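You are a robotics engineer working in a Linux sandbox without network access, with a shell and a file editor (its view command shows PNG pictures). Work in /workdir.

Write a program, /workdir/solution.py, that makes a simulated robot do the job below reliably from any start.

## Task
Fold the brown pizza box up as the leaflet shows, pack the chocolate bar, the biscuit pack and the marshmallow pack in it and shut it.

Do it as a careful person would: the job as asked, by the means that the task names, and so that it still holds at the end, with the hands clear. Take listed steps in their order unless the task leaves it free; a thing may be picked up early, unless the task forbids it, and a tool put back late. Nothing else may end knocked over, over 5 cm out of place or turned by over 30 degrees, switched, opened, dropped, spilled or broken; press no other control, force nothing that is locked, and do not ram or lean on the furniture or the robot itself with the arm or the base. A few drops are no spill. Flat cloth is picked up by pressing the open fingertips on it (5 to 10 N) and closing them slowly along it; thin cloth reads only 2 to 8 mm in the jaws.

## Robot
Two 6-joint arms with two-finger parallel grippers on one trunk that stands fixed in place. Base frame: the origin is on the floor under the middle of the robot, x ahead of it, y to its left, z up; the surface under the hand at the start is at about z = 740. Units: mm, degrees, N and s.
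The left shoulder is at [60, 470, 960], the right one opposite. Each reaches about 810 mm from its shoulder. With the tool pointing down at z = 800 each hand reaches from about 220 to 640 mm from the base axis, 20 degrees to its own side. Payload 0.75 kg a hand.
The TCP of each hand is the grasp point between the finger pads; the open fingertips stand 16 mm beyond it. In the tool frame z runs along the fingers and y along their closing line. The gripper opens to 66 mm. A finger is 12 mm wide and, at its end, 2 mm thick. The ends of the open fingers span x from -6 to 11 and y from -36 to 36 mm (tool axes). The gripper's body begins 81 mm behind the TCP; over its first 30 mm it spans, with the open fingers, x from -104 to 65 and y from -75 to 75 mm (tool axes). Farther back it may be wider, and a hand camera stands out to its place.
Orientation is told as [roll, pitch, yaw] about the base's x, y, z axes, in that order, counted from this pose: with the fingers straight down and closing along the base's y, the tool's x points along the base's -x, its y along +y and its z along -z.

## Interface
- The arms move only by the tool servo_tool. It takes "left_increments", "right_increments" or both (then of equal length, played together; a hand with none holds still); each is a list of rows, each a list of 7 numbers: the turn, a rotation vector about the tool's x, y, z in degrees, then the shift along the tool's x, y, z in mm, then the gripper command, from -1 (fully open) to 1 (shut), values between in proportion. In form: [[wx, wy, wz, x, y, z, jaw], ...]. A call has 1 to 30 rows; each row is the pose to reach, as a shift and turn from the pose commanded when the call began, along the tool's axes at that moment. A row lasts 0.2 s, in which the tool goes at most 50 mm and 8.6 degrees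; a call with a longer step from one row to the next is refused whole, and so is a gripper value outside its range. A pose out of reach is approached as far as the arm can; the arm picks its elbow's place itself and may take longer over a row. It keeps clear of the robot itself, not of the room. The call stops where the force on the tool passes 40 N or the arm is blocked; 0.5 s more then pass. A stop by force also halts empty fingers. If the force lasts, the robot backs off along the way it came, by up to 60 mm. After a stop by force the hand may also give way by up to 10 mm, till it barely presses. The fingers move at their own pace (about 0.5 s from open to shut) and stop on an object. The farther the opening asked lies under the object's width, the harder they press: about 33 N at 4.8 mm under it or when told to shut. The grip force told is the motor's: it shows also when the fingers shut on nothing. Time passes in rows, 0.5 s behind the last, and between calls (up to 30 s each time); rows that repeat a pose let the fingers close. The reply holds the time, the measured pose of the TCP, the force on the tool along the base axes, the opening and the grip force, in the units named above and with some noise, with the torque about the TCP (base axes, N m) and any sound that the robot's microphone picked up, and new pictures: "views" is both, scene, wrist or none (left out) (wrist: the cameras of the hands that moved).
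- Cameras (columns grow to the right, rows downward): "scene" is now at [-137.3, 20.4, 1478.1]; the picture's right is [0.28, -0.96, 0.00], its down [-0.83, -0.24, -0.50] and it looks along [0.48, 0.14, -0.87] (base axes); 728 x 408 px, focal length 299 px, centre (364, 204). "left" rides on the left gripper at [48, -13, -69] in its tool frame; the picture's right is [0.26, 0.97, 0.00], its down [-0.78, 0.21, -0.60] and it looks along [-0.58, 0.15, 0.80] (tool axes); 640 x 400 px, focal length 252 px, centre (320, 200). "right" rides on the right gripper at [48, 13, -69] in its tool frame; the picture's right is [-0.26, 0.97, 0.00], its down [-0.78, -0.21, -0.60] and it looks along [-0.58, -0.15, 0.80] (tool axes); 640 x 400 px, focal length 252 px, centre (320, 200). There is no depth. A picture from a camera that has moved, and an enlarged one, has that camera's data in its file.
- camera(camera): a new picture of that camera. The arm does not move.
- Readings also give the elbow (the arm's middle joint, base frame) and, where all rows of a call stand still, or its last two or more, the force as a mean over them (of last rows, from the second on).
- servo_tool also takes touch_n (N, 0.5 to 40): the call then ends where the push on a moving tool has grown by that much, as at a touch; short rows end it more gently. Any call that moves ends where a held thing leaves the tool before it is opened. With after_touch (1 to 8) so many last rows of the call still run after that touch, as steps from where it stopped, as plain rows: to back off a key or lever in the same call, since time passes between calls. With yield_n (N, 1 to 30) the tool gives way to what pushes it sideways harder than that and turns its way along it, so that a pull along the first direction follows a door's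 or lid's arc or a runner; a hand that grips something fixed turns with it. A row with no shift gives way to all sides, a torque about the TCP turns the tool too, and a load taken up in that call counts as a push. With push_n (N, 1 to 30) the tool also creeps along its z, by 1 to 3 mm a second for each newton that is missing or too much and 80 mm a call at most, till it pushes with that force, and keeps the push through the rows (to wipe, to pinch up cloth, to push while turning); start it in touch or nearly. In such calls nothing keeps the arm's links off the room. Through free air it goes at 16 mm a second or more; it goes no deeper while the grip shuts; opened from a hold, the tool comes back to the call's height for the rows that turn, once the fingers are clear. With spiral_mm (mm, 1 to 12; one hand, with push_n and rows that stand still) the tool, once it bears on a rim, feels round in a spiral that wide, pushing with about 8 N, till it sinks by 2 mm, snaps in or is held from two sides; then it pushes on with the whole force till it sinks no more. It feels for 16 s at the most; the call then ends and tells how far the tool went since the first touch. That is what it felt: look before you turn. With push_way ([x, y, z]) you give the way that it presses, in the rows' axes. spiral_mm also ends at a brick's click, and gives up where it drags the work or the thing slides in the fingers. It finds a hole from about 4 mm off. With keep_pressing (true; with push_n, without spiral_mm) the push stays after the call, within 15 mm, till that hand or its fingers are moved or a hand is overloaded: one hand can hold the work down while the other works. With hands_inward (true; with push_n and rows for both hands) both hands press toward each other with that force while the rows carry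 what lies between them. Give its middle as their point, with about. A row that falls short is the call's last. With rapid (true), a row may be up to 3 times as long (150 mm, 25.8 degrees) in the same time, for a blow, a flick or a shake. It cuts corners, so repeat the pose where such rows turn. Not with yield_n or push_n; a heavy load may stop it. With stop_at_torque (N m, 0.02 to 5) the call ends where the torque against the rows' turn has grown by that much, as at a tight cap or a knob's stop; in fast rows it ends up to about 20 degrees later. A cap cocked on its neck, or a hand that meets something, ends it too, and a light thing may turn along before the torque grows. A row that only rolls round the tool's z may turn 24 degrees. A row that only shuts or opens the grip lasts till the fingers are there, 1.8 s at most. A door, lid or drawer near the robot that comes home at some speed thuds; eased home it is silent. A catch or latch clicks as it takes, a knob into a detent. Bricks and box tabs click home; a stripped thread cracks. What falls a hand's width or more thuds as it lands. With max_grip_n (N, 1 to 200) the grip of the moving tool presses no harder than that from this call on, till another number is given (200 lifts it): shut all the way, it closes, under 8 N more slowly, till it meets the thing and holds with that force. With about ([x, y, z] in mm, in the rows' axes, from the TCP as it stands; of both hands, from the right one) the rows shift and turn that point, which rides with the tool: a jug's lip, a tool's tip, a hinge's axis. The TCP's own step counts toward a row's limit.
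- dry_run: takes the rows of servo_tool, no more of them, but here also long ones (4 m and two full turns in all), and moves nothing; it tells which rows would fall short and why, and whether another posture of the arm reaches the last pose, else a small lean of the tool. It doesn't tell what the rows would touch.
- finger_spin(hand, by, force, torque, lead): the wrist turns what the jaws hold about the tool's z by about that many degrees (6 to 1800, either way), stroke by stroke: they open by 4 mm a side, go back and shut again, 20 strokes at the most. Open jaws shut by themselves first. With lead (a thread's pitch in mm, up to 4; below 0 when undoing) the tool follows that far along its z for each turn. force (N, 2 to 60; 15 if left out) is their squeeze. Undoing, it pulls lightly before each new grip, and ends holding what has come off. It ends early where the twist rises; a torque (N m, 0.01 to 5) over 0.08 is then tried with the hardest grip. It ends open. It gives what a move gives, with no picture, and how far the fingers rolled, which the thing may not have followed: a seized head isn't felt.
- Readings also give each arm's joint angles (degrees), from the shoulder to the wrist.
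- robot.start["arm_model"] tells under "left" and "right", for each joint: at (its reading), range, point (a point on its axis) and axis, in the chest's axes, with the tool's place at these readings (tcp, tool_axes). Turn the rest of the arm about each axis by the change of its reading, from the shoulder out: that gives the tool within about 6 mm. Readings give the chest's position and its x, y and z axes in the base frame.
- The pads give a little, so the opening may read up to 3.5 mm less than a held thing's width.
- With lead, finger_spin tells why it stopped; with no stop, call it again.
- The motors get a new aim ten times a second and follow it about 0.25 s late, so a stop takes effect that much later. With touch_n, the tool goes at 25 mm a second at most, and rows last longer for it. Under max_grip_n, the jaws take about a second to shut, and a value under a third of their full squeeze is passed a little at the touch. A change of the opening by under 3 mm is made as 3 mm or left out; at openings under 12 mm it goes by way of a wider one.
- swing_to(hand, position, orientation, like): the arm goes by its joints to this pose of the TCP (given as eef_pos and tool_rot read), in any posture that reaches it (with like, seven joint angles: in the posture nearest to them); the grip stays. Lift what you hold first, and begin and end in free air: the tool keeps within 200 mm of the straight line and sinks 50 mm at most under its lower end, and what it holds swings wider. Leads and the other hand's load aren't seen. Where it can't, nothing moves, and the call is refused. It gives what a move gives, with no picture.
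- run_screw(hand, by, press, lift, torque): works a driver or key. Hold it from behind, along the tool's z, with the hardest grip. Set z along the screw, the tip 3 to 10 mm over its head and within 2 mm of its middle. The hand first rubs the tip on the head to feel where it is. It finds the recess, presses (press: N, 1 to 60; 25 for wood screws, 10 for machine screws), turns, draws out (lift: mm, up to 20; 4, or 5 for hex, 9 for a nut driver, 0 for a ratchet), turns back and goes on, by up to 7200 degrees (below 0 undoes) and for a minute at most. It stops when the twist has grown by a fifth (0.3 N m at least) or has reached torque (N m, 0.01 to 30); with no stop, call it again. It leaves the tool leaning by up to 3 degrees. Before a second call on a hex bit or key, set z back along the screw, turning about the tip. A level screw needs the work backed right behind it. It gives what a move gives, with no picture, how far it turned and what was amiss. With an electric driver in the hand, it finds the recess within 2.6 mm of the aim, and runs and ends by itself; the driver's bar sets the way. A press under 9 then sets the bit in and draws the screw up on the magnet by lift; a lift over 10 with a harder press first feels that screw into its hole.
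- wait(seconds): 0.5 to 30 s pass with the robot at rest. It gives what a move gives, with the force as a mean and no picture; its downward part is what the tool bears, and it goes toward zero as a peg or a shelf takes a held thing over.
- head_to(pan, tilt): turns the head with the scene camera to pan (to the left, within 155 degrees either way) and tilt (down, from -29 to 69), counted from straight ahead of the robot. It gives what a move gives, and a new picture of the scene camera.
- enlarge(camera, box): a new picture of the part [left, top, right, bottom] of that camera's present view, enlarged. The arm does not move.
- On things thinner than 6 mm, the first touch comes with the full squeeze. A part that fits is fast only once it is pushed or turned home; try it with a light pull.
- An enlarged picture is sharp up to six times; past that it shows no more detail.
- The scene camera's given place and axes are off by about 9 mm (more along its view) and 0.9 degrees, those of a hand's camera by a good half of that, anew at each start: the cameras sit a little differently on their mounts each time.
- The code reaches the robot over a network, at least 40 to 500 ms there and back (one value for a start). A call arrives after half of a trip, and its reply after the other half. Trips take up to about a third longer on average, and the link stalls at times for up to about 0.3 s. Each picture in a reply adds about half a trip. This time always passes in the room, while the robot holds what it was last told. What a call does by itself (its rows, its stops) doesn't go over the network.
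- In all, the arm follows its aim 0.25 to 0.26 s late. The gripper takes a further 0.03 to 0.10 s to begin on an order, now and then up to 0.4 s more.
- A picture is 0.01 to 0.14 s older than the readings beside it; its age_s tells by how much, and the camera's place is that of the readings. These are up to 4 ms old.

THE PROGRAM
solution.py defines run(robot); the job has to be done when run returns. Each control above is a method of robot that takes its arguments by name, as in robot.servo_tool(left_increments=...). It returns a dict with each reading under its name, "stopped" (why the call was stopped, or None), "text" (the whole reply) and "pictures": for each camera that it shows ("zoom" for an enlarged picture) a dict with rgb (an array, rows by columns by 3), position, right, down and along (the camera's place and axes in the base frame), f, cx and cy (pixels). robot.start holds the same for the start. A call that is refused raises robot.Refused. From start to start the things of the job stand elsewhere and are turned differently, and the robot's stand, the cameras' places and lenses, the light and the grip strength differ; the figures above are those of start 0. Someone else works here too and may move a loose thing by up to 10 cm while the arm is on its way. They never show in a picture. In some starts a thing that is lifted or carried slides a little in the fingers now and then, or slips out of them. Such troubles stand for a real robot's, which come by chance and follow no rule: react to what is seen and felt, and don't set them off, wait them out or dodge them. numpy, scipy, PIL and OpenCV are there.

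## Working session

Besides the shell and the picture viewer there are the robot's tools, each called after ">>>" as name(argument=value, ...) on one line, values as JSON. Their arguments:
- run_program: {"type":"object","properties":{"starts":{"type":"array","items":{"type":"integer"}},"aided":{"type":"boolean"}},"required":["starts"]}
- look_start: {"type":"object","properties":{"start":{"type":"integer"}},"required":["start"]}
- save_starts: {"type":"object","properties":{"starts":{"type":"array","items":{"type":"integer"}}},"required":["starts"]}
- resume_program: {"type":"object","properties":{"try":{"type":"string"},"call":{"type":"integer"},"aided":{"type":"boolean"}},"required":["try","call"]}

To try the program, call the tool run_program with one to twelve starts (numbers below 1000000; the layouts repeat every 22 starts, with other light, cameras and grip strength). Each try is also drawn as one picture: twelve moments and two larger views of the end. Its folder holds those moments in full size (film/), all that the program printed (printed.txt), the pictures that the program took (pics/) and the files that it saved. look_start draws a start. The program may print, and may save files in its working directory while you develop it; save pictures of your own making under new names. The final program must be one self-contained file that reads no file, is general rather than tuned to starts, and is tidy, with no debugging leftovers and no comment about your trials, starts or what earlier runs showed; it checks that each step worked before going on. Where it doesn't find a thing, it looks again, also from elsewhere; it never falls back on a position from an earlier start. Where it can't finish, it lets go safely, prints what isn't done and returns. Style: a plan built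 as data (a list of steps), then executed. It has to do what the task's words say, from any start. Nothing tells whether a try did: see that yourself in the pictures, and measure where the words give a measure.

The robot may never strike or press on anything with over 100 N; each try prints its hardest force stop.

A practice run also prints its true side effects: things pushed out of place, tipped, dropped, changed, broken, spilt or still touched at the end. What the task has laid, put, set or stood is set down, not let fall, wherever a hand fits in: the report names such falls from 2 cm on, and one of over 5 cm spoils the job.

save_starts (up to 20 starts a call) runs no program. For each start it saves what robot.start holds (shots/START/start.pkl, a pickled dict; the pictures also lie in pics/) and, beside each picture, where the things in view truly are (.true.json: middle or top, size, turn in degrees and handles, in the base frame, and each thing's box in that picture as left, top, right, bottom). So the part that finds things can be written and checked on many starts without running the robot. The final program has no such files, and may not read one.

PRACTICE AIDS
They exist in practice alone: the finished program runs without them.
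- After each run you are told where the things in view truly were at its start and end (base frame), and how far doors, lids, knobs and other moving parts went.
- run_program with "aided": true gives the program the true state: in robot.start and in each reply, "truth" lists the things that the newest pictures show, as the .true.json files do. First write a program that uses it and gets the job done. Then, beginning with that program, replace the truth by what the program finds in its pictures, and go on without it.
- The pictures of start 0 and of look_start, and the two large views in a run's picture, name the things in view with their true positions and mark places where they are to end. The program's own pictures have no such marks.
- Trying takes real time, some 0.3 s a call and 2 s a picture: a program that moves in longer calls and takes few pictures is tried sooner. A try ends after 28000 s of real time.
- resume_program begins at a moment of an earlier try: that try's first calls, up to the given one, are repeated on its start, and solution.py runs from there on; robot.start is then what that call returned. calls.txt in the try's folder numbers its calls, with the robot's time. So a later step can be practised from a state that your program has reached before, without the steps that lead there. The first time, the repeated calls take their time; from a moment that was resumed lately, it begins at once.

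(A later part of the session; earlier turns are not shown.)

>>> run_program(starts=[47,48,71,53,54,55,58,83,65,90,101,78], aided=true)

```text
start 47: the program ran to its end; ended at 1347 s after 606 calls; force stops 1, the hardest at 40 N; side effects: none; picture: runs/089_start47/film.png
truly, at the start (base frame, mm): brown pizza box middle [472.0, -42.0, 741.0], turned -180.0 degrees; chocolate bar middle [362.0, 315.0, 748.0], turned -61.0 degrees; brown pizza box inside top [472.0, -44.0, 743.0], turned -180.0 degrees; biscuit pack middle [511.0, 312.0, 751.0], turned -92.0 degrees; marshmallow pack middle [621.0, 256.0, 751.0], turned 51.0 degrees; brown pizza box right side middle [355.0, -43.0, 741.0], turned to 0.0 degrees (shut 90.0, open 0.0); brown pizza box right back ear middle [356.0, -165.0, 741.0], turned to 0.0 degrees (shut 90.0, open 0.0); brown pizza box right front ear middle [354.0, 79.0, 741.0], turned to -0.0 degrees (shut 90.0, open 0.0); brown pizza box back wall middle [473.0, -165.0, 741.0], turned to -0.0 degrees (shut 90.0, open 0.0); brown pizza box front wall middle [471.0, 80.0, 741.0], turned to -0.0 degrees (shut 90.0, open 0.0); brown pizza box inner wall middle [471.0, 137.0, 741.0], turned to 0.0 degrees (shut 90.0, open 0.0); brown pizza box wall top middle [471.0, 109.0, 741.0], turned to -0.0 degrees (shut 90.0, open 0.0); brown pizza box right lid wing middle [367.0, -286.0, 741.0], turned to 0.0 degrees (shut 90.0, open 0.0); brown pizza box left side middle [589.0, -41.0, 741.0], turned to 0.0 degrees (shut 90.0, open 0.0); brown pizza box lid middle [474.0, -282.0, 741.0], turned to -0.0 degrees (shut 90.0, open 0.0); brown pizza box left back ear middle [590.0, -163.0, 741.0], turned to 0.0 degrees (shut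 90.0, open 0.0)
truly, at the end (base frame, mm): brown pizza box middle [430.0, -33.0, 741.0], turned 179.0 degrees; brown pizza box right back ear middle [365.0, -125.0, 767.0], turned to 89.4 degrees (shut 90.0, open 0.0); brown pizza box wall top middle [432.0, 60.0, 793.0], turned to 89.7 degrees (shut 90.0, open 0.0); brown pizza box back wall middle [428.0, -131.0, 767.0], turned to 87.5 degrees (shut 90.0, open 0.0); brown pizza box front wall middle [432.0, 64.0, 767.0], turned to 89.4 degrees (shut 90.0, open 0.0); brown pizza box inner wall middle [432.0, 57.0, 767.0], turned to 89.5 degrees (shut 90.0, open 0.0); brown pizza box lid flap middle [432.0, 52.0, 772.0], turned to 87.3 degrees (shut 90.0, open 0.0)
truly, parts that move: brown pizza box right side turns from 90 (shut) to 0 (open) degrees: 0 at the start, 0 to 160.4 on the way, 89.1 at the end; brown pizza box right back ear turns from 90 (shut) to 0 (open) degrees: 0 at the start, -72.1 to 151.8 on the way, 89.4 at the end; brown pizza box right front ear turns from 90 (shut) to 0 (open) degrees: -0 at the start, -71.7 to 152.5 on the way, 89.6 at the end; brown pizza box back wall turns from 90 (shut) to 0 (open) degrees: -0 at the start, -2.4 to 90.5 on the way, 87.5 at the end; brown pizza box front wall turns from 90 (shut) to 0 (open) degrees: -0 at the start, -0.1 to 90.6 on the way, 89.4 at the end; brown pizza box inner wall turns from 90 (shut) to 0 (open) degrees: 0 at the start, 0 to 124.3 on the way, 89.5 at the end; brown pizza box wall top turns from 90 (shut) to 0 (open) degrees: -0 at the start, -0 to 91.3 on the way, 89.7 at the end; brown pizza box right lid wing turns from 90 (shut) to 0 (open) degrees: 0 at the start, 0 to 157.1 on the way, 92.5 at the end
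crease the back wall and fold the flap: a move ended early: stopped in row 10 (left hand): the force on the tool passed its limit at 40 N (the readings are from after the stop); the commanded pose is now the measured one

start 48: the program ran to its end; ended at 1292 s after 604 calls; force stops 0; side effects: none; picture: runs/089_start48/film.png
truly, at the start (base frame, mm): brown pizza box middle [418.0, -15.0, 741.0], turned -178.0 degrees; chocolate bar middle [315.0, 324.0, 748.0], turned -45.0 degrees; brown pizza box inside top [418.0, -17.0, 743.0], turned -178.0 degrees; biscuit pack middle [441.0, 355.0, 751.0], turned 83.0 degrees; marshmallow pack middle [556.0, 320.0, 751.0], turned 75.0 degrees; brown pizza box right side middle [301.0, -20.0, 741.0], turned to 0.0 degrees (shut 90.0, open 0.0); brown pizza box right front ear middle [295.0, 102.0, 741.0], turned to -0.0 degrees (shut 90.0, open 0.0); brown pizza box front wall middle [412.0, 107.0, 741.0], turned to -0.0 degrees (shut 90.0, open 0.0); brown pizza box wall top middle [411.0, 136.0, 741.0], turned to -0.0 degrees (shut 90.0, open 0.0); brown pizza box right back ear middle [306.0, -142.0, 741.0], turned to 0.0 degrees (shut 90.0, open 0.0); brown pizza box back wall middle [423.0, -137.0, 741.0], turned to -0.0 degrees (shut 90.0, open 0.0); brown pizza box inner wall middle [410.0, 164.0, 741.0], turned to 0.0 degrees (shut 90.0, open 0.0); brown pizza box left side middle [535.0, -10.0, 741.0], turned to 0.0 degrees (shut 90.0, open 0.0); brown pizza box left front ear middle [529.0, 112.0, 741.0], turned to -0.0 degrees (shut 90.0, open 0.0); brown pizza box left back ear middle [540.0, -132.0, 741.0], turned to 0.0 degrees (shut 90.0, open 0.0); brown pizza box right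 lid wing middle [321.0, -262.0, 741.0], turned to 0.0 degrees (shut 90.0, open 0.0)
truly, at the end (base frame, mm): brown pizza box middle [426.0, -36.0, 741.0], turned 179.0 degrees; brown pizza box wall top middle [427.0, 57.0, 793.0], turned to 88.4 degrees (shut 90.0, open 0.0); brown pizza box back wall middle [424.0, -134.0, 767.0], turned to 87.5 degrees (shut 90.0, open 0.0); brown pizza box front wall middle [427.0, 61.0, 767.0], turned to 89.4 degrees (shut 90.0, open 0.0); brown pizza box inner wall middle [427.0, 54.0, 768.0], turned to 90.8 degrees (shut 90.0, open 0.0); brown pizza box lid flap middle [427.0, 49.0, 772.0], turned to 87.3 degrees (shut 90.0, open 0.0)
truly, parts that move: brown pizza box right side turns from 90 (shut) to 0 (open) degrees: 0 at the start, 0 to 160.5 on the way, 89.3 at the end; brown pizza box right front ear turns from 90 (shut) to 0 (open) degrees: -0 at the start, -71.9 to 149.1 on the way, 89.6 at the end; brown pizza box front wall turns from 90 (shut) to 0 (open) degrees: -0 at the start, -0.1 to 90.6 on the way, 89.4 at the end; brown pizza box wall top turns from 90 (shut) to 0 (open) degrees: -0 at the start, -0.4 to 89.9 on the way, 88.4 at the end; brown pizza box right back ear turns from 90 (shut) to 0 (open) degrees: 0 at the start, -72.3 to 151.3 on the way, 89.2 at the end; brown pizza box back wall turns from 90 (shut) to 0 (open) degrees: -0 at the start, -2.3 to 90.5 on the way, 87.5 at the end; brown pizza box inner wall turns from 90 (shut) to 0 (open) degrees: 0 at the start, 0 to 122.2 on the way, 90.8 at the end; brown pizza box left side turns from 90 (shut) to 0 (open) degrees: 0 at the start, 0 to 161.6 on the way, 89.5 at the end
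pack the biscuit pack: the biscuit pack is no longer where it was

start 71: the program ran to its end; ended at 1461 s after 641 calls; force stops 1, the hardest at 40 N; side effects: none; picture: runs/089_start71/film.png
truly, at the start (base frame, mm): brown pizza box middle [372.0, -40.0, 741.0], turned 157.0 degrees; chocolate bar middle [275.0, 259.0, 748.0], turned -108.0 degrees; brown pizza box inside top [371.0, -41.0, 743.0], turned 157.0 degrees; biscuit pack middle [449.0, 409.0, 751.0], turned -81.0 degrees; marshmallow pack middle [431.0, 251.0, 751.0], turned 173.0 degrees; brown pizza box right side middle [264.0, 6.0, 741.0], turned to 0.0 degrees (shut 90.0, open 0.0); brown pizza box right front ear middle [312.0, 119.0, 741.0], turned to -0.0 degrees (shut 90.0, open 0.0); brown pizza box right back ear middle [216.0, -106.0, 741.0], turned to 0.0 degrees (shut 90.0, open 0.0); brown pizza box front wall middle [419.0, 73.0, 741.0], turned to -0.0 degrees (shut 90.0, open 0.0); brown pizza box back wall middle [324.0, -152.0, 741.0], turned to -0.0 degrees (shut 90.0, open 0.0); brown pizza box wall top middle [431.0, 100.0, 741.0], turned to -0.0 degrees (shut 90.0, open 0.0); brown pizza box inner wall middle [442.0, 126.0, 741.0], turned to 0.0 degrees (shut 90.0, open 0.0); brown pizza box left side middle [479.0, -85.0, 741.0], turned to 0.0 degrees (shut 90.0, open 0.0); brown pizza box left front ear middle [527.0, 27.0, 741.0], turned to -0.0 degrees (shut 90.0, open 0.0); brown pizza box left back ear middle [431.0, -197.0, 741.0], turned to 0.0 degrees (shut 90.0, open 0.0); brown pizza box right lid wing middle [178.0, -221.0, 741.0], turned to 0.0 degrees (shut 90.0, open 0.0)
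truly, at the end (base frame, mm): brown pizza box middle [423.0, -39.0, 741.0], turned -180.0 degrees; brown pizza box wall top middle [422.0, 54.0, 793.0], turned to 88.8 degrees (shut 90.0, open 0.0); brown pizza box back wall middle [423.0, -137.0, 767.0], turned to 87.6 degrees (shut 90.0, open 0.0); brown pizza box front wall middle [422.0, 57.0, 767.0], turned to 89.4 degrees (shut 90.0, open 0.0); brown pizza box inner wall middle [422.0, 50.0, 768.0], turned to 90.4 degrees (shut 90.0, open 0.0); brown pizza box lid flap middle [422.0, 46.0, 770.0], turned to 86.9 degrees (shut 90.0, open 0.0)
truly, parts that move: brown pizza box right side turns from 90 (shut) to 0 (open) degrees: 0 at the start, 0 to 160.6 on the way, 89.3 at the end; brown pizza box right front ear turns from 90 (shut) to 0 (open) degrees: -0 at the start, -72.6 to 150.7 on the way, 89.6 at the end; brown pizza box right back ear turns from 90 (shut) to 0 (open) degrees: 0 at the start, -73 to 149.6 on the way, 89.4 at the end; brown pizza box front wall turns from 90 (shut) to 0 (open) degrees: -0 at the start, -0.1 to 90.6 on the way, 89.4 at the end; brown pizza box back wall turns from 90 (shut) to 0 (open) degrees: -0 at the start, -2.3 to 90.5 on the way, 87.6 at the end; brown pizza box wall top turns from 90 (shut) to 0 (open) degrees: -0 at the start, -0.1 to 90.4 on the way, 88.8 at the end; brown pizza box inner wall turns from 90 (shut) to 0 (open) degrees: 0 at the start, 0 to 122.3 on the way, 90.4 at the end; brown pizza box left side turns from 90 (shut) to 0 (open) degrees: 0 at the start, 0 to 159.8 on the way, 89.6 at the end
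crease the back wall and fold the flap: a move ended early: stopped in row 9 (left hand): the force on the tool passed its limit at 40 N (the readings are from after the stop); the commanded pose is now the measured one
fold the left wing: the left wing does not stay upright
pack the marshmallow pack: the marshmallow pack is no longer where it was

start 53: the program ran to its end; ended at 1327 s after 532 calls; force stops 0; side effects: none; picture: runs/089_start53/film.png
truly, at the start (base frame, mm): brown pizza box middle [386.0, -5.0, 741.0], turned 172.0 degrees; chocolate bar middle [321.0, 344.0, 748.0], turned -156.0 degrees; brown pizza box inside top [386.0, -6.0, 743.0], turned 172.0 degrees; biscuit pack middle [450.0, 285.0, 751.0], turned -88.0 degrees; marshmallow pack middle [565.0, 338.0, 751.0], turned 79.0 degrees; brown pizza box right side middle [270.0, 11.0, 741.0], turned to -0.0 degrees (shut 90.0, open 0.0); brown pizza box back wall middle [370.0, -126.0, 741.0], turned to -0.0 degrees (shut 90.0, open 0.0); brown pizza box front wall middle [403.0, 117.0, 741.0], turned to -0.0 degrees (shut 90.0, open 0.0); brown pizza box right back ear middle [254.0, -109.0, 741.0], turned to 0.0 degrees (shut 90.0, open 0.0); brown pizza box left side middle [502.0, -20.0, 741.0], turned to 0.0 degrees (shut 90.0, open 0.0); brown pizza box right front ear middle [287.0, 133.0, 741.0], turned to -0.0 degrees (shut 90.0, open 0.0); brown pizza box wall top middle [407.0, 145.0, 741.0], turned to -0.0 degrees (shut 90.0, open 0.0); brown pizza box left back ear middle [486.0, -141.0, 741.0], turned to 0.0 degrees (shut 90.0, open 0.0); brown pizza box inner wall middle [411.0, 173.0, 741.0], turned to 0.0 degrees (shut 90.0, open 0.0);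 brown pizza box left front ear middle [519.0, 101.0, 741.0], turned to -0.0 degrees (shut 90.0, open 0.0); brown pizza box lid middle [354.0, -242.0, 741.0], turned to -0.0 degrees (shut 90.0, open 0.0)
truly, at the end (base frame, mm): brown pizza box middle [425.0, -42.0, 741.0], turned 179.0 degrees; brown pizza box back wall middle [424.0, -140.0, 767.0], turned to 87.5 degrees (shut 90.0, open 0.0); brown pizza box wall top middle [427.0, 52.0, 793.0], turned to 88.7 degrees (shut 90.0, open 0.0); brown pizza box front wall middle [427.0, 55.0, 767.0], turned to 89.4 degrees (shut 90.0, open 0.0); brown pizza box inner wall middle [426.0, 48.0, 768.0], turned to 90.5 degrees (shut 90.0, open 0.0); brown pizza box lid flap middle [426.0, 43.0, 772.0], turned to 87.3 degrees (shut 90.0, open 0.0)
truly, parts that move: brown pizza box right side turns from 90 (shut) to 0 (open) degrees: -0 at the start, -0 to 161.6 on the way, 90.1 at the end; brown pizza box back wall turns from 90 (shut) to 0 (open) degrees: -0 at the start, -2.2 to 90.5 on the way, 87.5 at the end; brown pizza box front wall turns from 90 (shut) to 0 (open) degrees: -0 at the start, -0.1 to 90.6 on the way, 89.4 at the end; brown pizza box right back ear turns from 90 (shut) to 0 (open) degrees: 0 at the start, -76.2 to 152 on the way, 89.5 at the end; brown pizza box left side turns from 90 (shut) to 0 (open) degrees: 0 at the start, 0 to 161 on the way, 90.3 at the end; brown pizza box right front ear turns from 90 (shut) to 0 (open) degrees: -0 at the start, -75.8 to 148.5 on the way, 89.6 at the end; brown pizza box wall top turns from 90 (shut) to 0 (open) degrees: -0 at the start, -1.2 to 90.2 on the way, 88.7 at the end; brown pizza box left back ear turns from 90 (shut) to 0 (open) degrees: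 0 at the start, -78.7 to 154.7 on the way, 89.5 at the end

start 54: the program ran to its end; ended at 1328 s after 600 calls; force stops 0; side effects: none; picture: runs/089_start54/film.png
truly, at the start (base frame, mm): brown pizza box middle [385.0, -90.0, 741.0], turned -157.0 degrees; chocolate bar middle [308.0, 230.0, 748.0], turned -3.0 degrees; brown pizza box inside top [386.0, -92.0, 743.0], turned -157.0 degrees; biscuit pack middle [371.0, 362.0, 751.0], turned -153.0 degrees; marshmallow pack middle [451.0, 258.0, 751.0], turned -4.0 degrees; brown pizza box right front ear middle [229.0, -24.0, 741.0], turned to -0.0 degrees (shut 90.0, open 0.0); brown pizza box right side middle [277.0, -136.0, 741.0], turned to 0.0 degrees (shut 90.0, open 0.0); brown pizza box front wall middle [337.0, 22.0, 741.0], turned to -0.0 degrees (shut 90.0, open 0.0); brown pizza box wall top middle [326.0, 49.0, 741.0], turned to -0.0 degrees (shut 90.0, open 0.0); brown pizza box inner wall middle [314.0, 75.0, 741.0], turned to 0.0 degrees (shut 90.0, open 0.0); brown pizza box left front ear middle [444.0, 68.0, 741.0], turned to -0.0 degrees (shut 90.0, open 0.0); brown pizza box right back ear middle [325.0, -248.0, 741.0], turned to 0.0 degrees (shut 90.0, open 0.0); brown pizza box back wall middle [433.0, -203.0, 741.0], turned to -0.0 degrees (shut 90.0, open 0.0); brown pizza box left side middle [493.0, -44.0, 741.0], turned to 0.0 degrees (shut 90.0, open 0.0); brown pizza box left back ear middle [540.0, -156.0, 741.0], turned to 0.0 degrees (shut 90.0, open 0.0); brown pizza box right lid wing middle [382.0, -355.0, 741.0], turned to 0.0 degrees (shut 90.0, open 0.0)
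truly, at the end (base frame, mm): brown pizza box middle [421.0, -49.0, 741.0], turned 179.0 degrees; brown pizza box right back ear middle [356.0, -142.0, 767.0], turned to 89.4 degrees (shut 90.0, open 0.0); brown pizza box wall top middle [423.0, 44.0, 793.0], turned to 87.7 degrees (shut 90.0, open 0.0); brown pizza box back wall middle [419.0, -147.0, 767.0], turned to 87.5 degrees (shut 90.0, open 0.0); brown pizza box front wall middle [423.0, 47.0, 767.0], turned to 89.4 degrees (shut 90.0, open 0.0); brown pizza box inner wall middle [423.0, 40.0, 768.0], turned to 91.5 degrees (shut 90.0, open 0.0); brown pizza box lid flap middle [423.0, 36.0, 772.0], turned to 87.4 degrees (shut 90.0, open 0.0)
truly, parts that move: brown pizza box right front ear turns from 90 (shut) to 0 (open) degrees: -0 at the start, -74.3 to 151 on the way, 89.6 at the end; brown pizza box right side turns from 90 (shut) to 0 (open) degrees: 0 at the start, 0 to 161.1 on the way, 89.2 at the end; brown pizza box front wall turns from 90 (shut) to 0 (open) degrees: -0 at the start, -0.1 to 90.6 on the way, 89.4 at the end; brown pizza box wall top turns from 90 (shut) to 0 (open) degrees: -0 at the start, -0.4 to 89.4 on the way, 87.7 at the end; brown pizza box inner wall turns from 90 (shut) to 0 (open) degrees: 0 at the start, -0.1 to 122.6 on the way, 91.5 at the end; brown pizza box left front ear turns from 90 (shut) to 0 (open) degrees: -0 at the start, -71.2 to 153.3 on the way, 89.6 at the end; brown pizza box right back ear turns from 90 (shut) to 0 (open) degrees: 0 at the start, -74.7 to 152.6 on the way, 89.4 at the end; brown pizza box back wall turns from 90 (shut) to 0 (open) degrees: -0 at the start, -2.2 to 90.5 on the way, 87.5 at the end

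start 55: the program ran to its end; ended at 1335 s after 604 calls; force stops 0; side effects: none; picture: runs/089_start55/film.png
truly, at the start (base frame, mm): brown pizza box middle [438.0, -28.0, 741.0], turned 166.0 degrees; chocolate bar middle [262.0, 233.0, 748.0], turned -74.0 degrees; brown pizza box inside top [438.0, -30.0, 743.0], turned 166.0 degrees; biscuit pack middle [394.0, 261.0, 751.0], turned -110.0 degrees; marshmallow pack middle [570.0, 267.0, 751.0], turned 161.0 degrees; brown pizza box right side middle [325.0, 1.0, 741.0], turned to 0.0 degrees (shut 90.0, open 0.0); brown pizza box right back ear middle [295.0, -117.0, 741.0], turned to 0.0 degrees (shut 90.0, open 0.0); brown pizza box back wall middle [408.0, -147.0, 741.0], turned to -0.0 degrees (shut 90.0, open 0.0); brown pizza box right front ear middle [356.0, 120.0, 741.0], turned to -0.0 degrees (shut 90.0, open 0.0); brown pizza box right lid wing middle [274.0, -236.0, 741.0], turned to 0.0 degrees (shut 90.0, open 0.0); brown pizza box lid middle [379.0, -260.0, 741.0], turned to -0.0 degrees (shut 90.0, open 0.0); brown pizza box front wall middle [469.0, 90.0, 741.0], turned to -0.0 degrees (shut 90.0, open 0.0); brown pizza box inner wall middle [483.0, 146.0, 741.0], turned to 0.0 degrees (shut 90.0, open 0.0); brown pizza box wall top middle [476.0, 118.0, 741.0], turned to 0.0 degrees (shut 90.0, open 0.0); brown pizza box left side middle [552.0, -57.0, 741.0], turned to 0.0 degrees (shut 90.0, open 0.0); brown pizza box left back ear middle [521.0, -175.0, 741.0], turned to 0.0 degrees (shut 90.0, open 0.0)
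truly, at the end (base frame, mm): brown pizza box middle [432.0, -41.0, 741.0], turned 178.0 degrees; brown pizza box wall top middle [435.0, 53.0, 793.0], turned to 88.9 degrees (shut 90.0, open 0.0); brown pizza box back wall middle [428.0, -138.0, 767.0], turned to 87.5 degrees (shut 90.0, open 0.0); brown pizza box front wall middle [436.0, 56.0, 767.0], turned to 89.4 degrees (shut 90.0, open 0.0); brown pizza box inner wall middle [435.0, 49.0, 768.0], turned to 90.3 degrees (shut 90.0, open 0.0); brown pizza box lid flap middle [435.0, 45.0, 773.0], turned to 87.5 degrees (shut 90.0, open 0.0)
truly, parts that move: brown pizza box right side turns from 90 (shut) to 0 (open) degrees: 0 at the start, 0 to 162.2 on the way, 89.3 at the end; brown pizza box right back ear turns from 90 (shut) to 0 (open) degrees: 0 at the start, -78.2 to 151.6 on the way, 89.4 at the end; brown pizza box back wall turns from 90 (shut) to 0 (open) degrees: -0 at the start, -2.3 to 90.5 on the way, 87.5 at the end; brown pizza box right front ear turns from 90 (shut) to 0 (open) degrees: -0 at the start, -77.7 to 148.4 on the way, 89.6 at the end; brown pizza box right lid wing turns from 90 (shut) to 0 (open) degrees: 0 at the start, 0 to 162.5 on the way, 95.9 at the end; brown pizza box lid turns from 90 (shut) to 0 (open) degrees: -0 at the start, -3.8 to 92.1 on the way, 92.1 at the end; brown pizza box front wall turns from 90 (shut) to 0 (open) degrees: -0 at the start, -0.1 to 90.6 on the way, 89.4 at the end; brown pizza box inner wall turns from 90 (shut) to 0 (open) degrees: 0 at the start, 0 to 121.8 on the way, 90.3 at the end

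start 58: the program ran to its end; ended at 1235 s after 553 calls; force stops 0; side effects: none; picture: runs/089_start58/film.png
truly, at the start (base frame, mm): brown pizza box middle [388.0, -53.0, 741.0], turned -176.0 degrees; chocolate bar middle [351.0, 333.0, 748.0], turned -100.0 degrees; brown pizza box inside top [388.0, -54.0, 743.0], turned -176.0 degrees; biscuit pack middle [461.0, 275.0, 751.0], turned -115.0 degrees; marshmallow pack middle [577.0, 292.0, 751.0], turned 71.0 degrees; brown pizza box right side middle [271.0, -61.0, 741.0], turned to 0.0 degrees (shut 90.0, open 0.0); brown pizza box right front ear middle [262.0, 61.0, 741.0], turned to -0.0 degrees (shut 90.0, open 0.0); brown pizza box front wall middle [379.0, 69.0, 741.0], turned to -0.0 degrees (shut 90.0, open 0.0); brown pizza box wall top middle [376.0, 98.0, 741.0], turned to -0.0 degrees (shut 90.0, open 0.0); brown pizza box right back ear middle [280.0, -183.0, 741.0], turned to 0.0 degrees (shut 90.0, open 0.0); brown pizza box inner wall middle [374.0, 127.0, 741.0], turned to 0.0 degrees (shut 90.0, open 0.0); brown pizza box back wall middle [397.0, -174.0, 741.0], turned to -0.0 degrees (shut 90.0, open 0.0); brown pizza box left side middle [505.0, -44.0, 741.0], turned to 0.0 degrees (shut 90.0, open 0.0); brown pizza box left front ear middle [495.0, 78.0, 741.0], turned to -0.0 degrees (shut 90.0, open 0.0); brown pizza box left back ear middle [514.0, -165.0, 741.0], turned to 0.0 degrees (shut 90.0, open 0.0); brown pizza box right lid wing middle [299.0, -303.0, 741.0], turned to 0.0 degrees (shut 90.0, open 0.0)
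truly, at the end (base frame, mm): brown pizza box middle [423.0, -37.0, 741.0], turned -180.0 degrees; brown pizza box right back ear middle [361.0, -131.0, 767.0], turned to 89.5 degrees (shut 90.0, open 0.0); brown pizza box back wall middle [424.0, -135.0, 767.0], turned to 87.5 degrees (shut 90.0, open 0.0); brown pizza box wall top middle [423.0, 57.0, 793.0], turned to 88.6 degrees (shut 90.0, open 0.0); brown pizza box front wall middle [423.0, 60.0, 767.0], turned to 89.4 degrees (shut 90.0, open 0.0); brown pizza box inner wall middle [423.0, 53.0, 768.0], turned to 90.6 degrees (shut 90.0, open 0.0); brown pizza box lid flap middle [423.0, 48.0, 771.0], turned to 87.2 degrees (shut 90.0, open 0.0)
truly, parts that move: brown pizza box right side turns from 90 (shut) to 0 (open) degrees: 0 at the start, 0 to 160.7 on the way, 89.3 at the end; brown pizza box right front ear turns from 90 (shut) to 0 (open) degrees: -0 at the start, -72.5 to 147.8 on the way, 89.6 at the end; brown pizza box front wall turns from 90 (shut) to 0 (open) degrees: -0 at the start, -0.1 to 90.6 on the way, 89.4 at the end; brown pizza box wall top turns from 90 (shut) to 0 (open) degrees: -0 at the start, -0.9 to 90 on the way, 88.6 at the end; brown pizza box right back ear turns from 90 (shut) to 0 (open) degrees: 0 at the start, -72.8 to 151.3 on the way, 89.5 at the end; brown pizza box inner wall turns from 90 (shut) to 0 (open) degrees: 0 at the start, 0 to 122.7 on the way, 90.6 at the end; brown pizza box back wall turns from 90 (shut) to 0 (open) degrees: -0 at the start, -2.2 to 90.5 on the way, 87.5 at the end; brown pizza box left side turns from 90 (shut) to 0 (open) degrees: 0 at the start, 0 to 153.3 on the way, 89.3 at the end

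start 83: the program ran to its end; ended at 1355 s after 618 calls; force stops 1, the hardest at 40 N; side effects: none; picture: runs/089_start83/film.png
truly, at the start (base frame, mm): brown pizza box middle [379.0, -68.0, 741.0], turned -169.0 degrees; chocolate bar middle [324.0, 289.0, 748.0], turned -55.0 degrees; brown pizza box inside top [379.0, -70.0, 743.0], turned -169.0 degrees; biscuit pack middle [474.0, 273.0, 751.0], turned -113.0 degrees; marshmallow pack middle [650.0, 206.0, 751.0], turned 102.0 degrees; brown pizza box right side middle [264.0, -90.0, 741.0], turned to -0.0 degrees (shut 90.0, open 0.0); brown pizza box back wall middle [402.0, -188.0, 741.0], turned to -0.0 degrees (shut 90.0, open 0.0); brown pizza box front wall middle [356.0, 52.0, 741.0], turned to -0.0 degrees (shut 90.0, open 0.0); brown pizza box right back ear middle [287.0, -210.0, 741.0], turned to 0.0 degrees (shut 90.0, open 0.0); brown pizza box right front ear middle [241.0, 30.0, 741.0], turned to -0.0 degrees (shut 90.0, open 0.0); brown pizza box left side middle [494.0, -46.0, 741.0], turned to 0.0 degrees (shut 90.0, open 0.0); brown pizza box wall top middle [350.0, 80.0, 741.0], turned to 0.0 degrees (shut 90.0, open 0.0); brown pizza box inner wall middle [345.0, 108.0, 741.0], turned to 0.0 degrees (shut 90.0, open 0.0); brown pizza box left back ear middle [517.0, -165.0, 741.0], turned to 0.0 degrees (shut 90.0, open 0.0); brown pizza box left front ear middle [470.0, 75.0, 741.0], turned to -0.0 degrees (shut 90.0, open 0.0); brown pizza box lid middle [425.0, -303.0, 741.0], turned to -0.0 degrees (shut 90.0, open 0.0)
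truly, at the end (base frame, mm): brown pizza box middle [420.0, -35.0, 741.0], turned -180.0 degrees; brown pizza box wall top middle [420.0, 59.0, 793.0], turned to 88.8 degrees (shut 90.0, open 0.0); brown pizza box back wall middle [420.0, -133.0, 767.0], turned to 87.6 degrees (shut 90.0, open 0.0); brown pizza box front wall middle [420.0, 62.0, 767.0], turned to 89.4 degrees (shut 90.0, open 0.0); brown pizza box inner wall middle [420.0, 55.0, 768.0], turned to 90.4 degrees (shut 90.0, open 0.0); brown pizza box lid flap middle [420.0, 50.0, 768.0], turned to 86.4 degrees (shut 90.0, open 0.0)
truly, parts that move: brown pizza box right side turns from 90 (shut) to 0 (open) degrees: -0 at the start, -0 to 159.4 on the way, 89.1 at the end; brown pizza box back wall turns from 90 (shut) to 0 (open) degrees: -0 at the start, -2.2 to 90.5 on the way, 87.6 at the end; brown pizza box front wall turns from 90 (shut) to 0 (open) degrees: -0 at the start, -0.1 to 90.6 on the way, 89.4 at the end; brown pizza box right back ear turns from 90 (shut) to 0 (open) degrees: 0 at the start, -69 to 150.9 on the way, 89.5 at the end; brown pizza box right front ear turns from 90 (shut) to 0 (open) degrees: -0 at the start, -68.6 to 149.3 on the way, 89.6 at the end; brown pizza box left side turns from 90 (shut) to 0 (open) degrees: 0 at the start, 0 to 160.8 on the way, 89.4 at the end; brown pizza box wall top turns from 90 (shut) to 0 (open) degrees: 0 at the start, -0.9 to 90.4 on the way, 88.8 at the end; brown pizza box inner wall turns from 90 (shut) to 0 (open) degrees: 0 at the start, 0 to 122.2 on the way, 90.4 at the end
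fold the right wing: a move ended early: stopped in row 11 (left hand): the force on the tool passed its limit at 40 N (the readings are from after the stop); the commanded pose is now the measured one
pack the marshmallow pack: the marshmallow pack is no longer where it was

start 65: the program ran to its end; ended at 1338 s after 562 calls; force stops 0; side effects: none; picture: runs/089_start65/film.png
truly, at the start (base frame, mm): brown pizza box middle [443.0, -88.0, 741.0], turned -159.0 degrees; chocolate bar middle [395.0, 243.0, 748.0], turned 85.0 degrees; brown pizza box inside top [443.0, -89.0, 743.0], turned -159.0 degrees; biscuit pack middle [465.0, 300.0, 751.0], turned -87.0 degrees; marshmallow pack middle [670.0, 276.0, 751.0], turned 84.0 degrees; brown pizza box right front ear middle [289.0, -15.0, 741.0], turned to -0.0 degrees (shut 90.0, open 0.0); brown pizza box right side middle [333.0, -130.0, 741.0], turned to 0.0 degrees (shut 90.0, open 0.0); brown pizza box front wall middle [399.0, 26.0, 741.0], turned to -0.0 degrees (shut 90.0, open 0.0); brown pizza box wall top middle [388.0, 53.0, 741.0], turned to -0.0 degrees (shut 90.0, open 0.0); brown pizza box inner wall middle [378.0, 80.0, 741.0], turned to 0.0 degrees (shut 90.0, open 0.0); brown pizza box left front ear middle [508.0, 68.0, 741.0], turned to -0.0 degrees (shut 90.0, open 0.0); brown pizza box right back ear middle [377.0, -243.0, 741.0], turned to 0.0 degrees (shut 90.0, open 0.0); brown pizza box left side middle [552.0, -46.0, 741.0], turned to 0.0 degrees (shut 90.0, open 0.0); brown pizza box back wall middle [486.0, -202.0, 741.0], turned to -0.0 degrees (shut 90.0, open 0.0); brown pizza box left back ear middle [595.0, -160.0, 741.0], turned to 0.0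 degrees (shut 90.0, open 0.0); brown pizza box right lid wing middle [430.0, -353.0, 741.0], turned to 0.0 degrees (shut 90.0, open 0.0)
truly, at the end (base frame, mm): brown pizza box middle [436.0, -39.0, 741.0], turned 178.0 degrees; brown pizza box back wall middle [432.0, -137.0, 767.0], turned to 87.5 degrees (shut 90.0, open 0.0); brown pizza box wall top middle [439.0, 54.0, 793.0], turned to 88.3 degrees (shut 90.0, open 0.0); brown pizza box front wall middle [439.0, 57.0, 767.0], turned to 89.4 degrees (shut 90.0, open 0.0); brown pizza box inner wall middle [439.0, 50.0, 768.0], turned to 90.9 degrees (shut 90.0, open 0.0); brown pizza box lid flap middle [439.0, 46.0, 771.0], turned to 87.2 degrees (shut 90.0, open 0.0)
truly, parts that move: brown pizza box right front ear turns from 90 (shut) to 0 (open) degrees: -0 at the start, -74.1 to 147.6 on the way, 89.6 at the end; brown pizza box right side turns from 90 (shut) to 0 (open) degrees: 0 at the start, 0 to 161.1 on the way, 89.6 at the end; brown pizza box front wall turns from 90 (shut) to 0 (open) degrees: -0 at the start, -0.3 to 90.6 on the way, 89.4 at the end; brown pizza box wall top turns from 90 (shut) to 0 (open) degrees: -0 at the start, -0.7 to 89.8 on the way, 88.3 at the end; brown pizza box inner wall turns from 90 (shut) to 0 (open) degrees: 0 at the start, 0 to 122 on the way, 90.9 at the end; brown pizza box left front ear turns from 90 (shut) to 0 (open) degrees: -0 at the start, -76.1 to 155 on the way, 89.6 at the end; brown pizza box right back ear turns from 90 (shut) to 0 (open) degrees: 0 at the start, -74.5 to 151.3 on the way, 89.4 at the end; brown pizza box left side turns from 90 (shut) to 0 (open) degrees: 0 at the start, 0 to 160.2 on the way, 90 at the end

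start 90: the program ran to its end; ended at 1494 s after 557 calls; force stops 0; side effects: none; picture: runs/089_start90/film.png
truly, at the start (base frame, mm): brown pizza box middle [416.0, -27.0, 741.0], turned 167.0 degrees; chocolate bar middle [250.0, 296.0, 748.0], turned -74.0 degrees; brown pizza box inside top [416.0, -29.0, 743.0], turned 167.0 degrees; biscuit pack middle [335.0, 285.0, 751.0], turned -102.0 degrees; marshmallow pack middle [497.0, 266.0, 751.0], turned -69.0 degrees; brown pizza box right side middle [302.0, -2.0, 741.0], turned to -0.0 degrees (shut 90.0, open 0.0); brown pizza box right back ear middle [276.0, -120.0, 741.0], turned to 0.0 degrees (shut 90.0, open 0.0); brown pizza box back wall middle [390.0, -147.0, 741.0], turned to -0.0 degrees (shut 90.0, open 0.0); brown pizza box right front ear middle [329.0, 118.0, 741.0], turned to -0.0 degrees (shut 90.0, open 0.0); brown pizza box front wall middle [443.0, 92.0, 741.0], turned to -0.0 degrees (shut 90.0, open 0.0); brown pizza box inner wall middle [456.0, 148.0, 741.0], turned to 0.0 degrees (shut 90.0, open 0.0); brown pizza box left side middle [531.0, -53.0, 741.0], turned to 0.0 degrees (shut 90.0, open 0.0); brown pizza box wall top middle [450.0, 120.0, 741.0], turned to 0.0 degrees (shut 90.0, open 0.0); brown pizza box left back ear middle [504.0, -172.0, 741.0], turned to 0.0 degrees (shut 90.0, open 0.0); brown pizza box right lid wing middle [259.0, -241.0, 741.0], turned to 0.0 degrees (shut 90.0, open 0.0); brown pizza box lid middle [364.0, -261.0, 741.0], turned to -0.0 degrees (shut 90.0, open 0.0)
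truly, at the end (base frame, mm): brown pizza box middle [421.0, -40.0, 741.0], turned 180.0 degrees; brown pizza box right back ear middle [358.0, -133.0, 767.0], turned to 89.5 degrees (shut 90.0, open 0.0); brown pizza box wall top middle [421.0, 54.0, 793.0], turned to 89.1 degrees (shut 90.0, open 0.0); brown pizza box back wall middle [421.0, -137.0, 767.0], turned to 87.6 degrees (shut 90.0, open 0.0); brown pizza box front wall middle [421.0, 57.0, 767.0], turned to 89.4 degrees (shut 90.0, open 0.0); brown pizza box inner wall middle [421.0, 50.0, 768.0], turned to 90.1 degrees (shut 90.0, open 0.0); brown pizza box lid flap middle [421.0, 46.0, 771.0], turned to 87.0 degrees (shut 90.0, open 0.0)
truly, parts that move: brown pizza box right side turns from 90 (shut) to 0 (open) degrees: -0 at the start, -0 to 161.4 on the way, 89.1 at the end; brown pizza box right back ear turns from 90 (shut) to 0 (open) degrees: 0 at the start, -75.4 to 151.8 on the way, 89.5 at the end; brown pizza box back wall turns from 90 (shut) to 0 (open) degrees: -0 at the start, -2.3 to 90.5 on the way, 87.6 at the end; brown pizza box right front ear turns from 90 (shut) to 0 (open) degrees: -0 at the start, -75 to 149.5 on the way, 89.6 at the end; brown pizza box front wall turns from 90 (shut) to 0 (open) degrees: -0 at the start, -0.1 to 90.6 on the way, 89.4 at the end; brown pizza box inner wall turns from 90 (shut) to 0 (open) degrees: 0 at the start, -0.1 to 122.3 on the way, 90.1 at the end; brown pizza box left side turns from 90 (shut) to 0 (open) degrees: 0 at the start, 0 to 162 on the way, 90.4 at the end; brown pizza box wall top turns from 90 (shut) to 0 (open) degrees: 0 at the start, -0.5 to 90.7 on the way, 89.1 at the end

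start 101: the program ran to its end; ended at 1216 s after 586 calls; force stops 0; side effects: none; picture: runs/089_start101/film.png
truly, at the start (base frame, mm): brown pizza box middle [470.0, -28.0, 741.0], turned -162.0 degrees; chocolate bar middle [381.0, 236.0, 748.0], turned -177.0 degrees; brown pizza box inside top [471.0, -30.0, 743.0], turned -162.0 degrees; biscuit pack middle [485.0, 260.0, 751.0], turned -92.0 degrees; marshmallow pack middle [606.0, 256.0, 751.0], turned -36.0 degrees; brown pizza box right side middle [359.0, -64.0, 741.0], turned to 0.0 degrees (shut 90.0, open 0.0); brown pizza box right back ear middle [396.0, -180.0, 741.0], turned to 0.0 degrees (shut 90.0, open 0.0); brown pizza box right front ear middle [321.0, 53.0, 741.0], turned to -0.0 degrees (shut 90.0, open 0.0); brown pizza box back wall middle [508.0, -144.0, 741.0], turned to -0.0 degrees (shut 90.0, open 0.0); brown pizza box front wall middle [433.0, 88.0, 741.0], turned to -0.0 degrees (shut 90.0, open 0.0); brown pizza box wall top middle [424.0, 116.0, 741.0], turned to 0.0 degrees (shut 90.0, open 0.0); brown pizza box inner wall middle [415.0, 143.0, 741.0], turned to 0.0 degrees (shut 90.0, open 0.0); brown pizza box right lid wing middle [443.0, -292.0, 741.0], turned to 0.0 degrees (shut 90.0, open 0.0); brown pizza box left side middle [582.0, 8.0, 741.0], turned to 0.0 degrees (shut 90.0, open 0.0); brown pizza box lid middle [544.0, -256.0, 741.0], turned to -0.0 degrees (shut 90.0, open 0.0); brown pizza box left back ear middle [619.0, -108.0, 741.0], turned to 0.0 degrees (shut 90.0, open 0.0)
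truly, at the end (base frame, mm): brown pizza box middle [433.0, -36.0, 741.0], turned 180.0 degrees; brown pizza box wall top middle [433.0, 57.0, 793.0], turned to 89.4 degrees (shut 90.0, open 0.0); brown pizza box back wall middle [432.0, -134.0, 767.0], turned to 87.5 degrees (shut 90.0, open 0.0); brown pizza box front wall middle [433.0, 60.0, 767.0], turned to 89.4 degrees (shut 90.0, open 0.0); brown pizza box inner wall middle [433.0, 53.0, 767.0], turned to 89.8 degrees (shut 90.0, open 0.0); brown pizza box lid flap middle [433.0, 49.0, 772.0], turned to 87.5 degrees (shut 90.0, open 0.0)
truly, parts that move: brown pizza box right side turns from 90 (shut) to 0 (open) degrees: 0 at the start, 0 to 160.9 on the way, 89.3 at the end; brown pizza box right back ear turns from 90 (shut) to 0 (open) degrees: 0 at the start, -73.8 to 152.1 on the way, 89.4 at the end; brown pizza box right front ear turns from 90 (shut) to 0 (open) degrees: -0 at the start, -73.4 to 147.9 on the way, 89.6 at the end; brown pizza box back wall turns from 90 (shut) to 0 (open) degrees: -0 at the start, -2.2 to 90.5 on the way, 87.5 at the end; brown pizza box front wall turns from 90 (shut) to 0 (open) degrees: -0 at the start, -0.1 to 90.6 on the way, 89.4 at the end; brown pizza box wall top turns from 90 (shut) to 0 (open) degrees: 0 at the start, -0.6 to 91 on the way, 89.4 at the end; brown pizza box inner wall turns from 90 (shut) to 0 (open) degrees: 0 at the start, -0.1 to 121.8 on the way, 89.8 at the end; brown pizza box right lid wing turns from 90 (shut) to 0 (open) degrees: 0 at the start, 0 to 159.3 on the way, 93.7 at the end

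start 78: the program ran to its end; ended at 1371 s after 647 calls; force stops 0; side effects: none; picture: runs/089_start78/film.png
truly, at the start (base frame, mm): brown pizza box middle [370.0, -39.0, 741.0], turned -173.0 degrees; chocolate bar middle [311.0, 282.0, 748.0], turned -68.0 degrees; brown pizza box inside top [370.0, -41.0, 743.0], turned -173.0 degrees; biscuit pack middle [531.0, 270.0, 751.0], turned 97.0 degrees; marshmallow pack middle [622.0, 261.0, 751.0], turned -104.0 degrees; brown pizza box right side middle [253.0, -54.0, 741.0], turned to -0.0 degrees (shut 90.0, open 0.0); brown pizza box right front ear middle [238.0, 68.0, 741.0], turned to -0.0 degrees (shut 90.0, open 0.0); brown pizza box front wall middle [354.0, 82.0, 741.0], turned to -0.0 degrees (shut 90.0, open 0.0); brown pizza box wall top middle [351.0, 111.0, 741.0], turned to -0.0 degrees (shut 90.0, open 0.0); brown pizza box right back ear middle [269.0, -174.0, 741.0], turned to 0.0 degrees (shut 90.0, open 0.0); brown pizza box back wall middle [385.0, -160.0, 741.0], turned to -0.0 degrees (shut 90.0, open 0.0); brown pizza box inner wall middle [347.0, 139.0, 741.0], turned to 0.0 degrees (shut 90.0, open 0.0); brown pizza box left side middle [486.0, -24.0, 741.0], turned to 0.0 degrees (shut 90.0, open 0.0); brown pizza box left front ear middle [470.0, 98.0, 741.0], turned to -0.0 degrees (shut 90.0, open 0.0); brown pizza box left back ear middle [501.0, -145.0, 741.0], turned to 0.0 degrees (shut 90.0, open 0.0); brown pizza box right lid wing middle [294.0, -293.0, 741.0], turned to 0.0 degrees (shut 90.0, open 0.0)
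truly, at the end (base frame, mm): brown pizza box middle [426.0, -33.0, 741.0], turned 176.0 degrees; brown pizza box wall top middle [433.0, 60.0, 793.0], turned to 87.6 degrees (shut 90.0, open 0.0); brown pizza box back wall middle [420.0, -131.0, 767.0], turned to 87.6 degrees (shut 90.0, open 0.0); brown pizza box front wall middle [433.0, 63.0, 767.0], turned to 89.4 degrees (shut 90.0, open 0.0); brown pizza box inner wall middle [433.0, 56.0, 768.0], turned to 91.6 degrees (shut 90.0, open 0.0); brown pizza box lid flap middle [432.0, 52.0, 768.0], turned to 86.4 degrees (shut 90.0, open 0.0)
truly, parts that move: brown pizza box right side turns from 90 (shut) to 0 (open) degrees: -0 at the start, -0 to 161.5 on the way, 89.6 at the end; brown pizza box right front ear turns from 90 (shut) to 0 (open) degrees: -0 at the start, -75.1 to 149.5 on the way, 89.6 at the end; brown pizza box front wall turns from 90 (shut) to 0 (open) degrees: -0 at the start, -0.1 to 90.6 on the way, 89.4 at the end; brown pizza box wall top turns from 90 (shut) to 0 (open) degrees: -0 at the start, -0.1 to 89.2 on the way, 87.6 at the end; brown pizza box right back ear turns from 90 (shut) to 0 (open) degrees: 0 at the start, -75.5 to 153.2 on the way, 89.4 at the end; brown pizza box back wall turns from 90 (shut) to 0 (open) degrees: -0 at the start, -1.7 to 90.5 on the way, 87.6 at the end; brown pizza box inner wall turns from 90 (shut) to 0 (open) degrees: 0 at the start, -0.1 to 121.9 on the way, 91.6 at the end; brown pizza box left side turns from 90 (shut) to 0 (open) degrees: 0 at the start, 0 to 162 on the way, 89.9 at the end
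```

```bash
cd /workdir; for d in runs/089*; do echo "# ${d##*/}"; grep -E "TROUBLE|STOP|GAVE|packed|ck17|poor" $d/log.txt | sed 's/  */ /g; s/\[ /[/g; s/<run_path>.//; s/the commanded pose.*//' | sed -E 's/ck17 box .* 0 (rim|back|lid|flap|inner)/ck17 \1/' | cut -c1-150; done
```

```text
# 089_start101
516 packed [-40. 3. 10.] 91.0 0
528 packed [-7. 5. 13.] 90.0 0
540 packed [41. 1. 13.] 91.0 0
586 ck17 back 88~0/88 rbe 84~1/89 rw 94~1/94 lbe 86~0/90
# 089_start47
309 STOP stopped in row 10 (left hand): the force on the tool passed its limit at 40 N (the readings are from after the stop); th
309 TROUBLE perform raise_back take pinch move Stopped: a move ended early: stopped in row 10 (left hand): the force on the tool passed its limit at 4
533 packed [-42. 3. 10.] -90.0 0
545 packed [-4. 1.9 13. ] 91.0 0
564 packed [44.9 6.8 13. ] 90.0 0
606 ck17 back 88~0/88 rbe 85~1/89 rw 93~1/92 lbe 85~0/89
# 089_start48
532 packed [-42. 3. 10.] -89.0 0
534 TROUBLE perform pack pick_up close_look Failed: the biscuit pack is no longer where it was
549 packed [-7. 4. 13.] -89.0 0
562 packed [44. -1. 13.] -90.0 0
604 ck17 back 88~0/88 rbe 85~1/89 rw 95~1/94 lbe 85~0/89 lw 92~0/92
# 089_start53
465 packed [-42. 4. 10.] 91.0 0
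477 packed [-4.1 3.9 13. ] 90.0 0
485 poor hand fit 0.5
490 packed [41. 0.7 13. ] -89.0 0
532 ck17 back 88~0/88 lid 91~1/92 rbe 86~1/90 rw 96~1/96 lbe 87~0/90 lw 97~0/96
# 089_start54
142 STOP stopped in row 9 (right hand): the held thing left the tool; 
511 poor hand fit 0.57
531 packed [-41. 6. 10.] -90.0 0
544 packed [-5. 5. 13.] 90.0 0
556 packed [43. 3. 13.] -90.0 0
600 ck17 back 88~0/88 lid 91~1/92 rbe 85~1/89 rw 96~2/95 lbe 86~1/90 lw 93~0/93
# 089_start55
538 packed [-41.1 2.6 10. ] -89.0 0
550 packed [-6.2 6.8 13. ] 90.0 0
562 packed [44. 0.5 13. ] -90.0 0
604 ck17 back 89~0/88 rbe 85~1/89 rw 96~1/96 lbe 86~0/90
# 089_start58
268 STOP stopped in row 30 (left hand): the held thing left the tool; 
487 packed [-41.9 3.7 10. ] 90.0 0
499 packed [-3. 3. 13.] 90.0 0
506 poor hand fit 0.37
511 packed [46. -3. 13.] -89.0 0
553 ck17 back 88~0/88 rbe 85~1/89 rw 94~1/94 lbe 85~0/90
# 089_start65
489 packed [-40. 2.3 10. ] -90.0 0
501 packed [-4.1 3.9 13. ] 91.0 0
515 poor hand fit 0.1
520 packed [43. 1.5 13. ] -89.0 0
562 ck17 back 88~0/88 lid 91~0/92 rbe 83~1/89 rw 95~1/95 lbe 86~0/90
# 089_start71
320 STOP stopped in row 9 (left hand): the force on the tool passed its limit at 40 N (the readings are from after the stop); the
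320 TROUBLE perform raise_back take pinch move Stopped: a move ended early: stopped in row 9 (left hand): the force on the tool passed its limit at 40
443 TROUBLE perform stand_wing stand Failed: the left wing does not stay upright
562 packed [-42. -2.3 10. ] 91.0 0
575 packed [-3. 2.1 13. ] -89.0 0
578 TROUBLE perform pack pick_up close_look Failed: the marshmallow pack is no longer where it was
588 poor hand fit 0.5
593 packed [42.1 3.3 13. ] 90.0 0
641 ck17 back 88~0/88 flap 90~3/87 rbe 83~1/89 rw 94~1/94 lbe 85~0/89 lw 102~0/101
# 089_start78
581 packed [-42.2 2.8 10. ] -89.0 0
593 packed [-2.2 3.9 13. ] -90.0 0
605 packed [43.8 4.3 13. ] 90.0 0
647 ck17 back 88~0/88 lid 90~0/93 flap 90~3/86 rbe 85~1/89 rw 93~1/93 lbe 86~0/90
# 089_start83
434 STOP stopped in row 11 (left hand): the force on the tool passed its limit at 40 N (the readings are from after the stop); th
434 TROUBLE perform stand_wing stand take pinch move Stopped: a move ended early: stopped in row 11 (left hand): the force on the tool passed its limi
541 packed [-43. 1. 10.] -89.0 0
553 packed [-7. 3. 13.] 90.0 0
555 TROUBLE perform pack pick_up draw_near close_look Failed: the marshmallow pack is no longer where it was
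565 poor hand fit 0.3
570 packed [43. -0. 13.] -90.0 0
618 ck17 back 88~0/88 lid 90~0/93 flap 90~3/86 rbe 83~1/90 rw 94~1/94 lbe 86~0/90 lw 92~0/92
# 089_start90
370 STOP stopped in row 6 (right hand): the held thing left the tool; 
491 packed [-41.9 3.7 10. ] -90.0 0
503 packed [-3.9 3.1 13. ] 90.0 0
515 packed [43. 2.2 13. ] 90.0 0
557 ck17 back 88~0/88 flap 90~3/87 rbe 86~1/90 rw 97~1/97 lbe 87~0/90 lw 93~0/93
```

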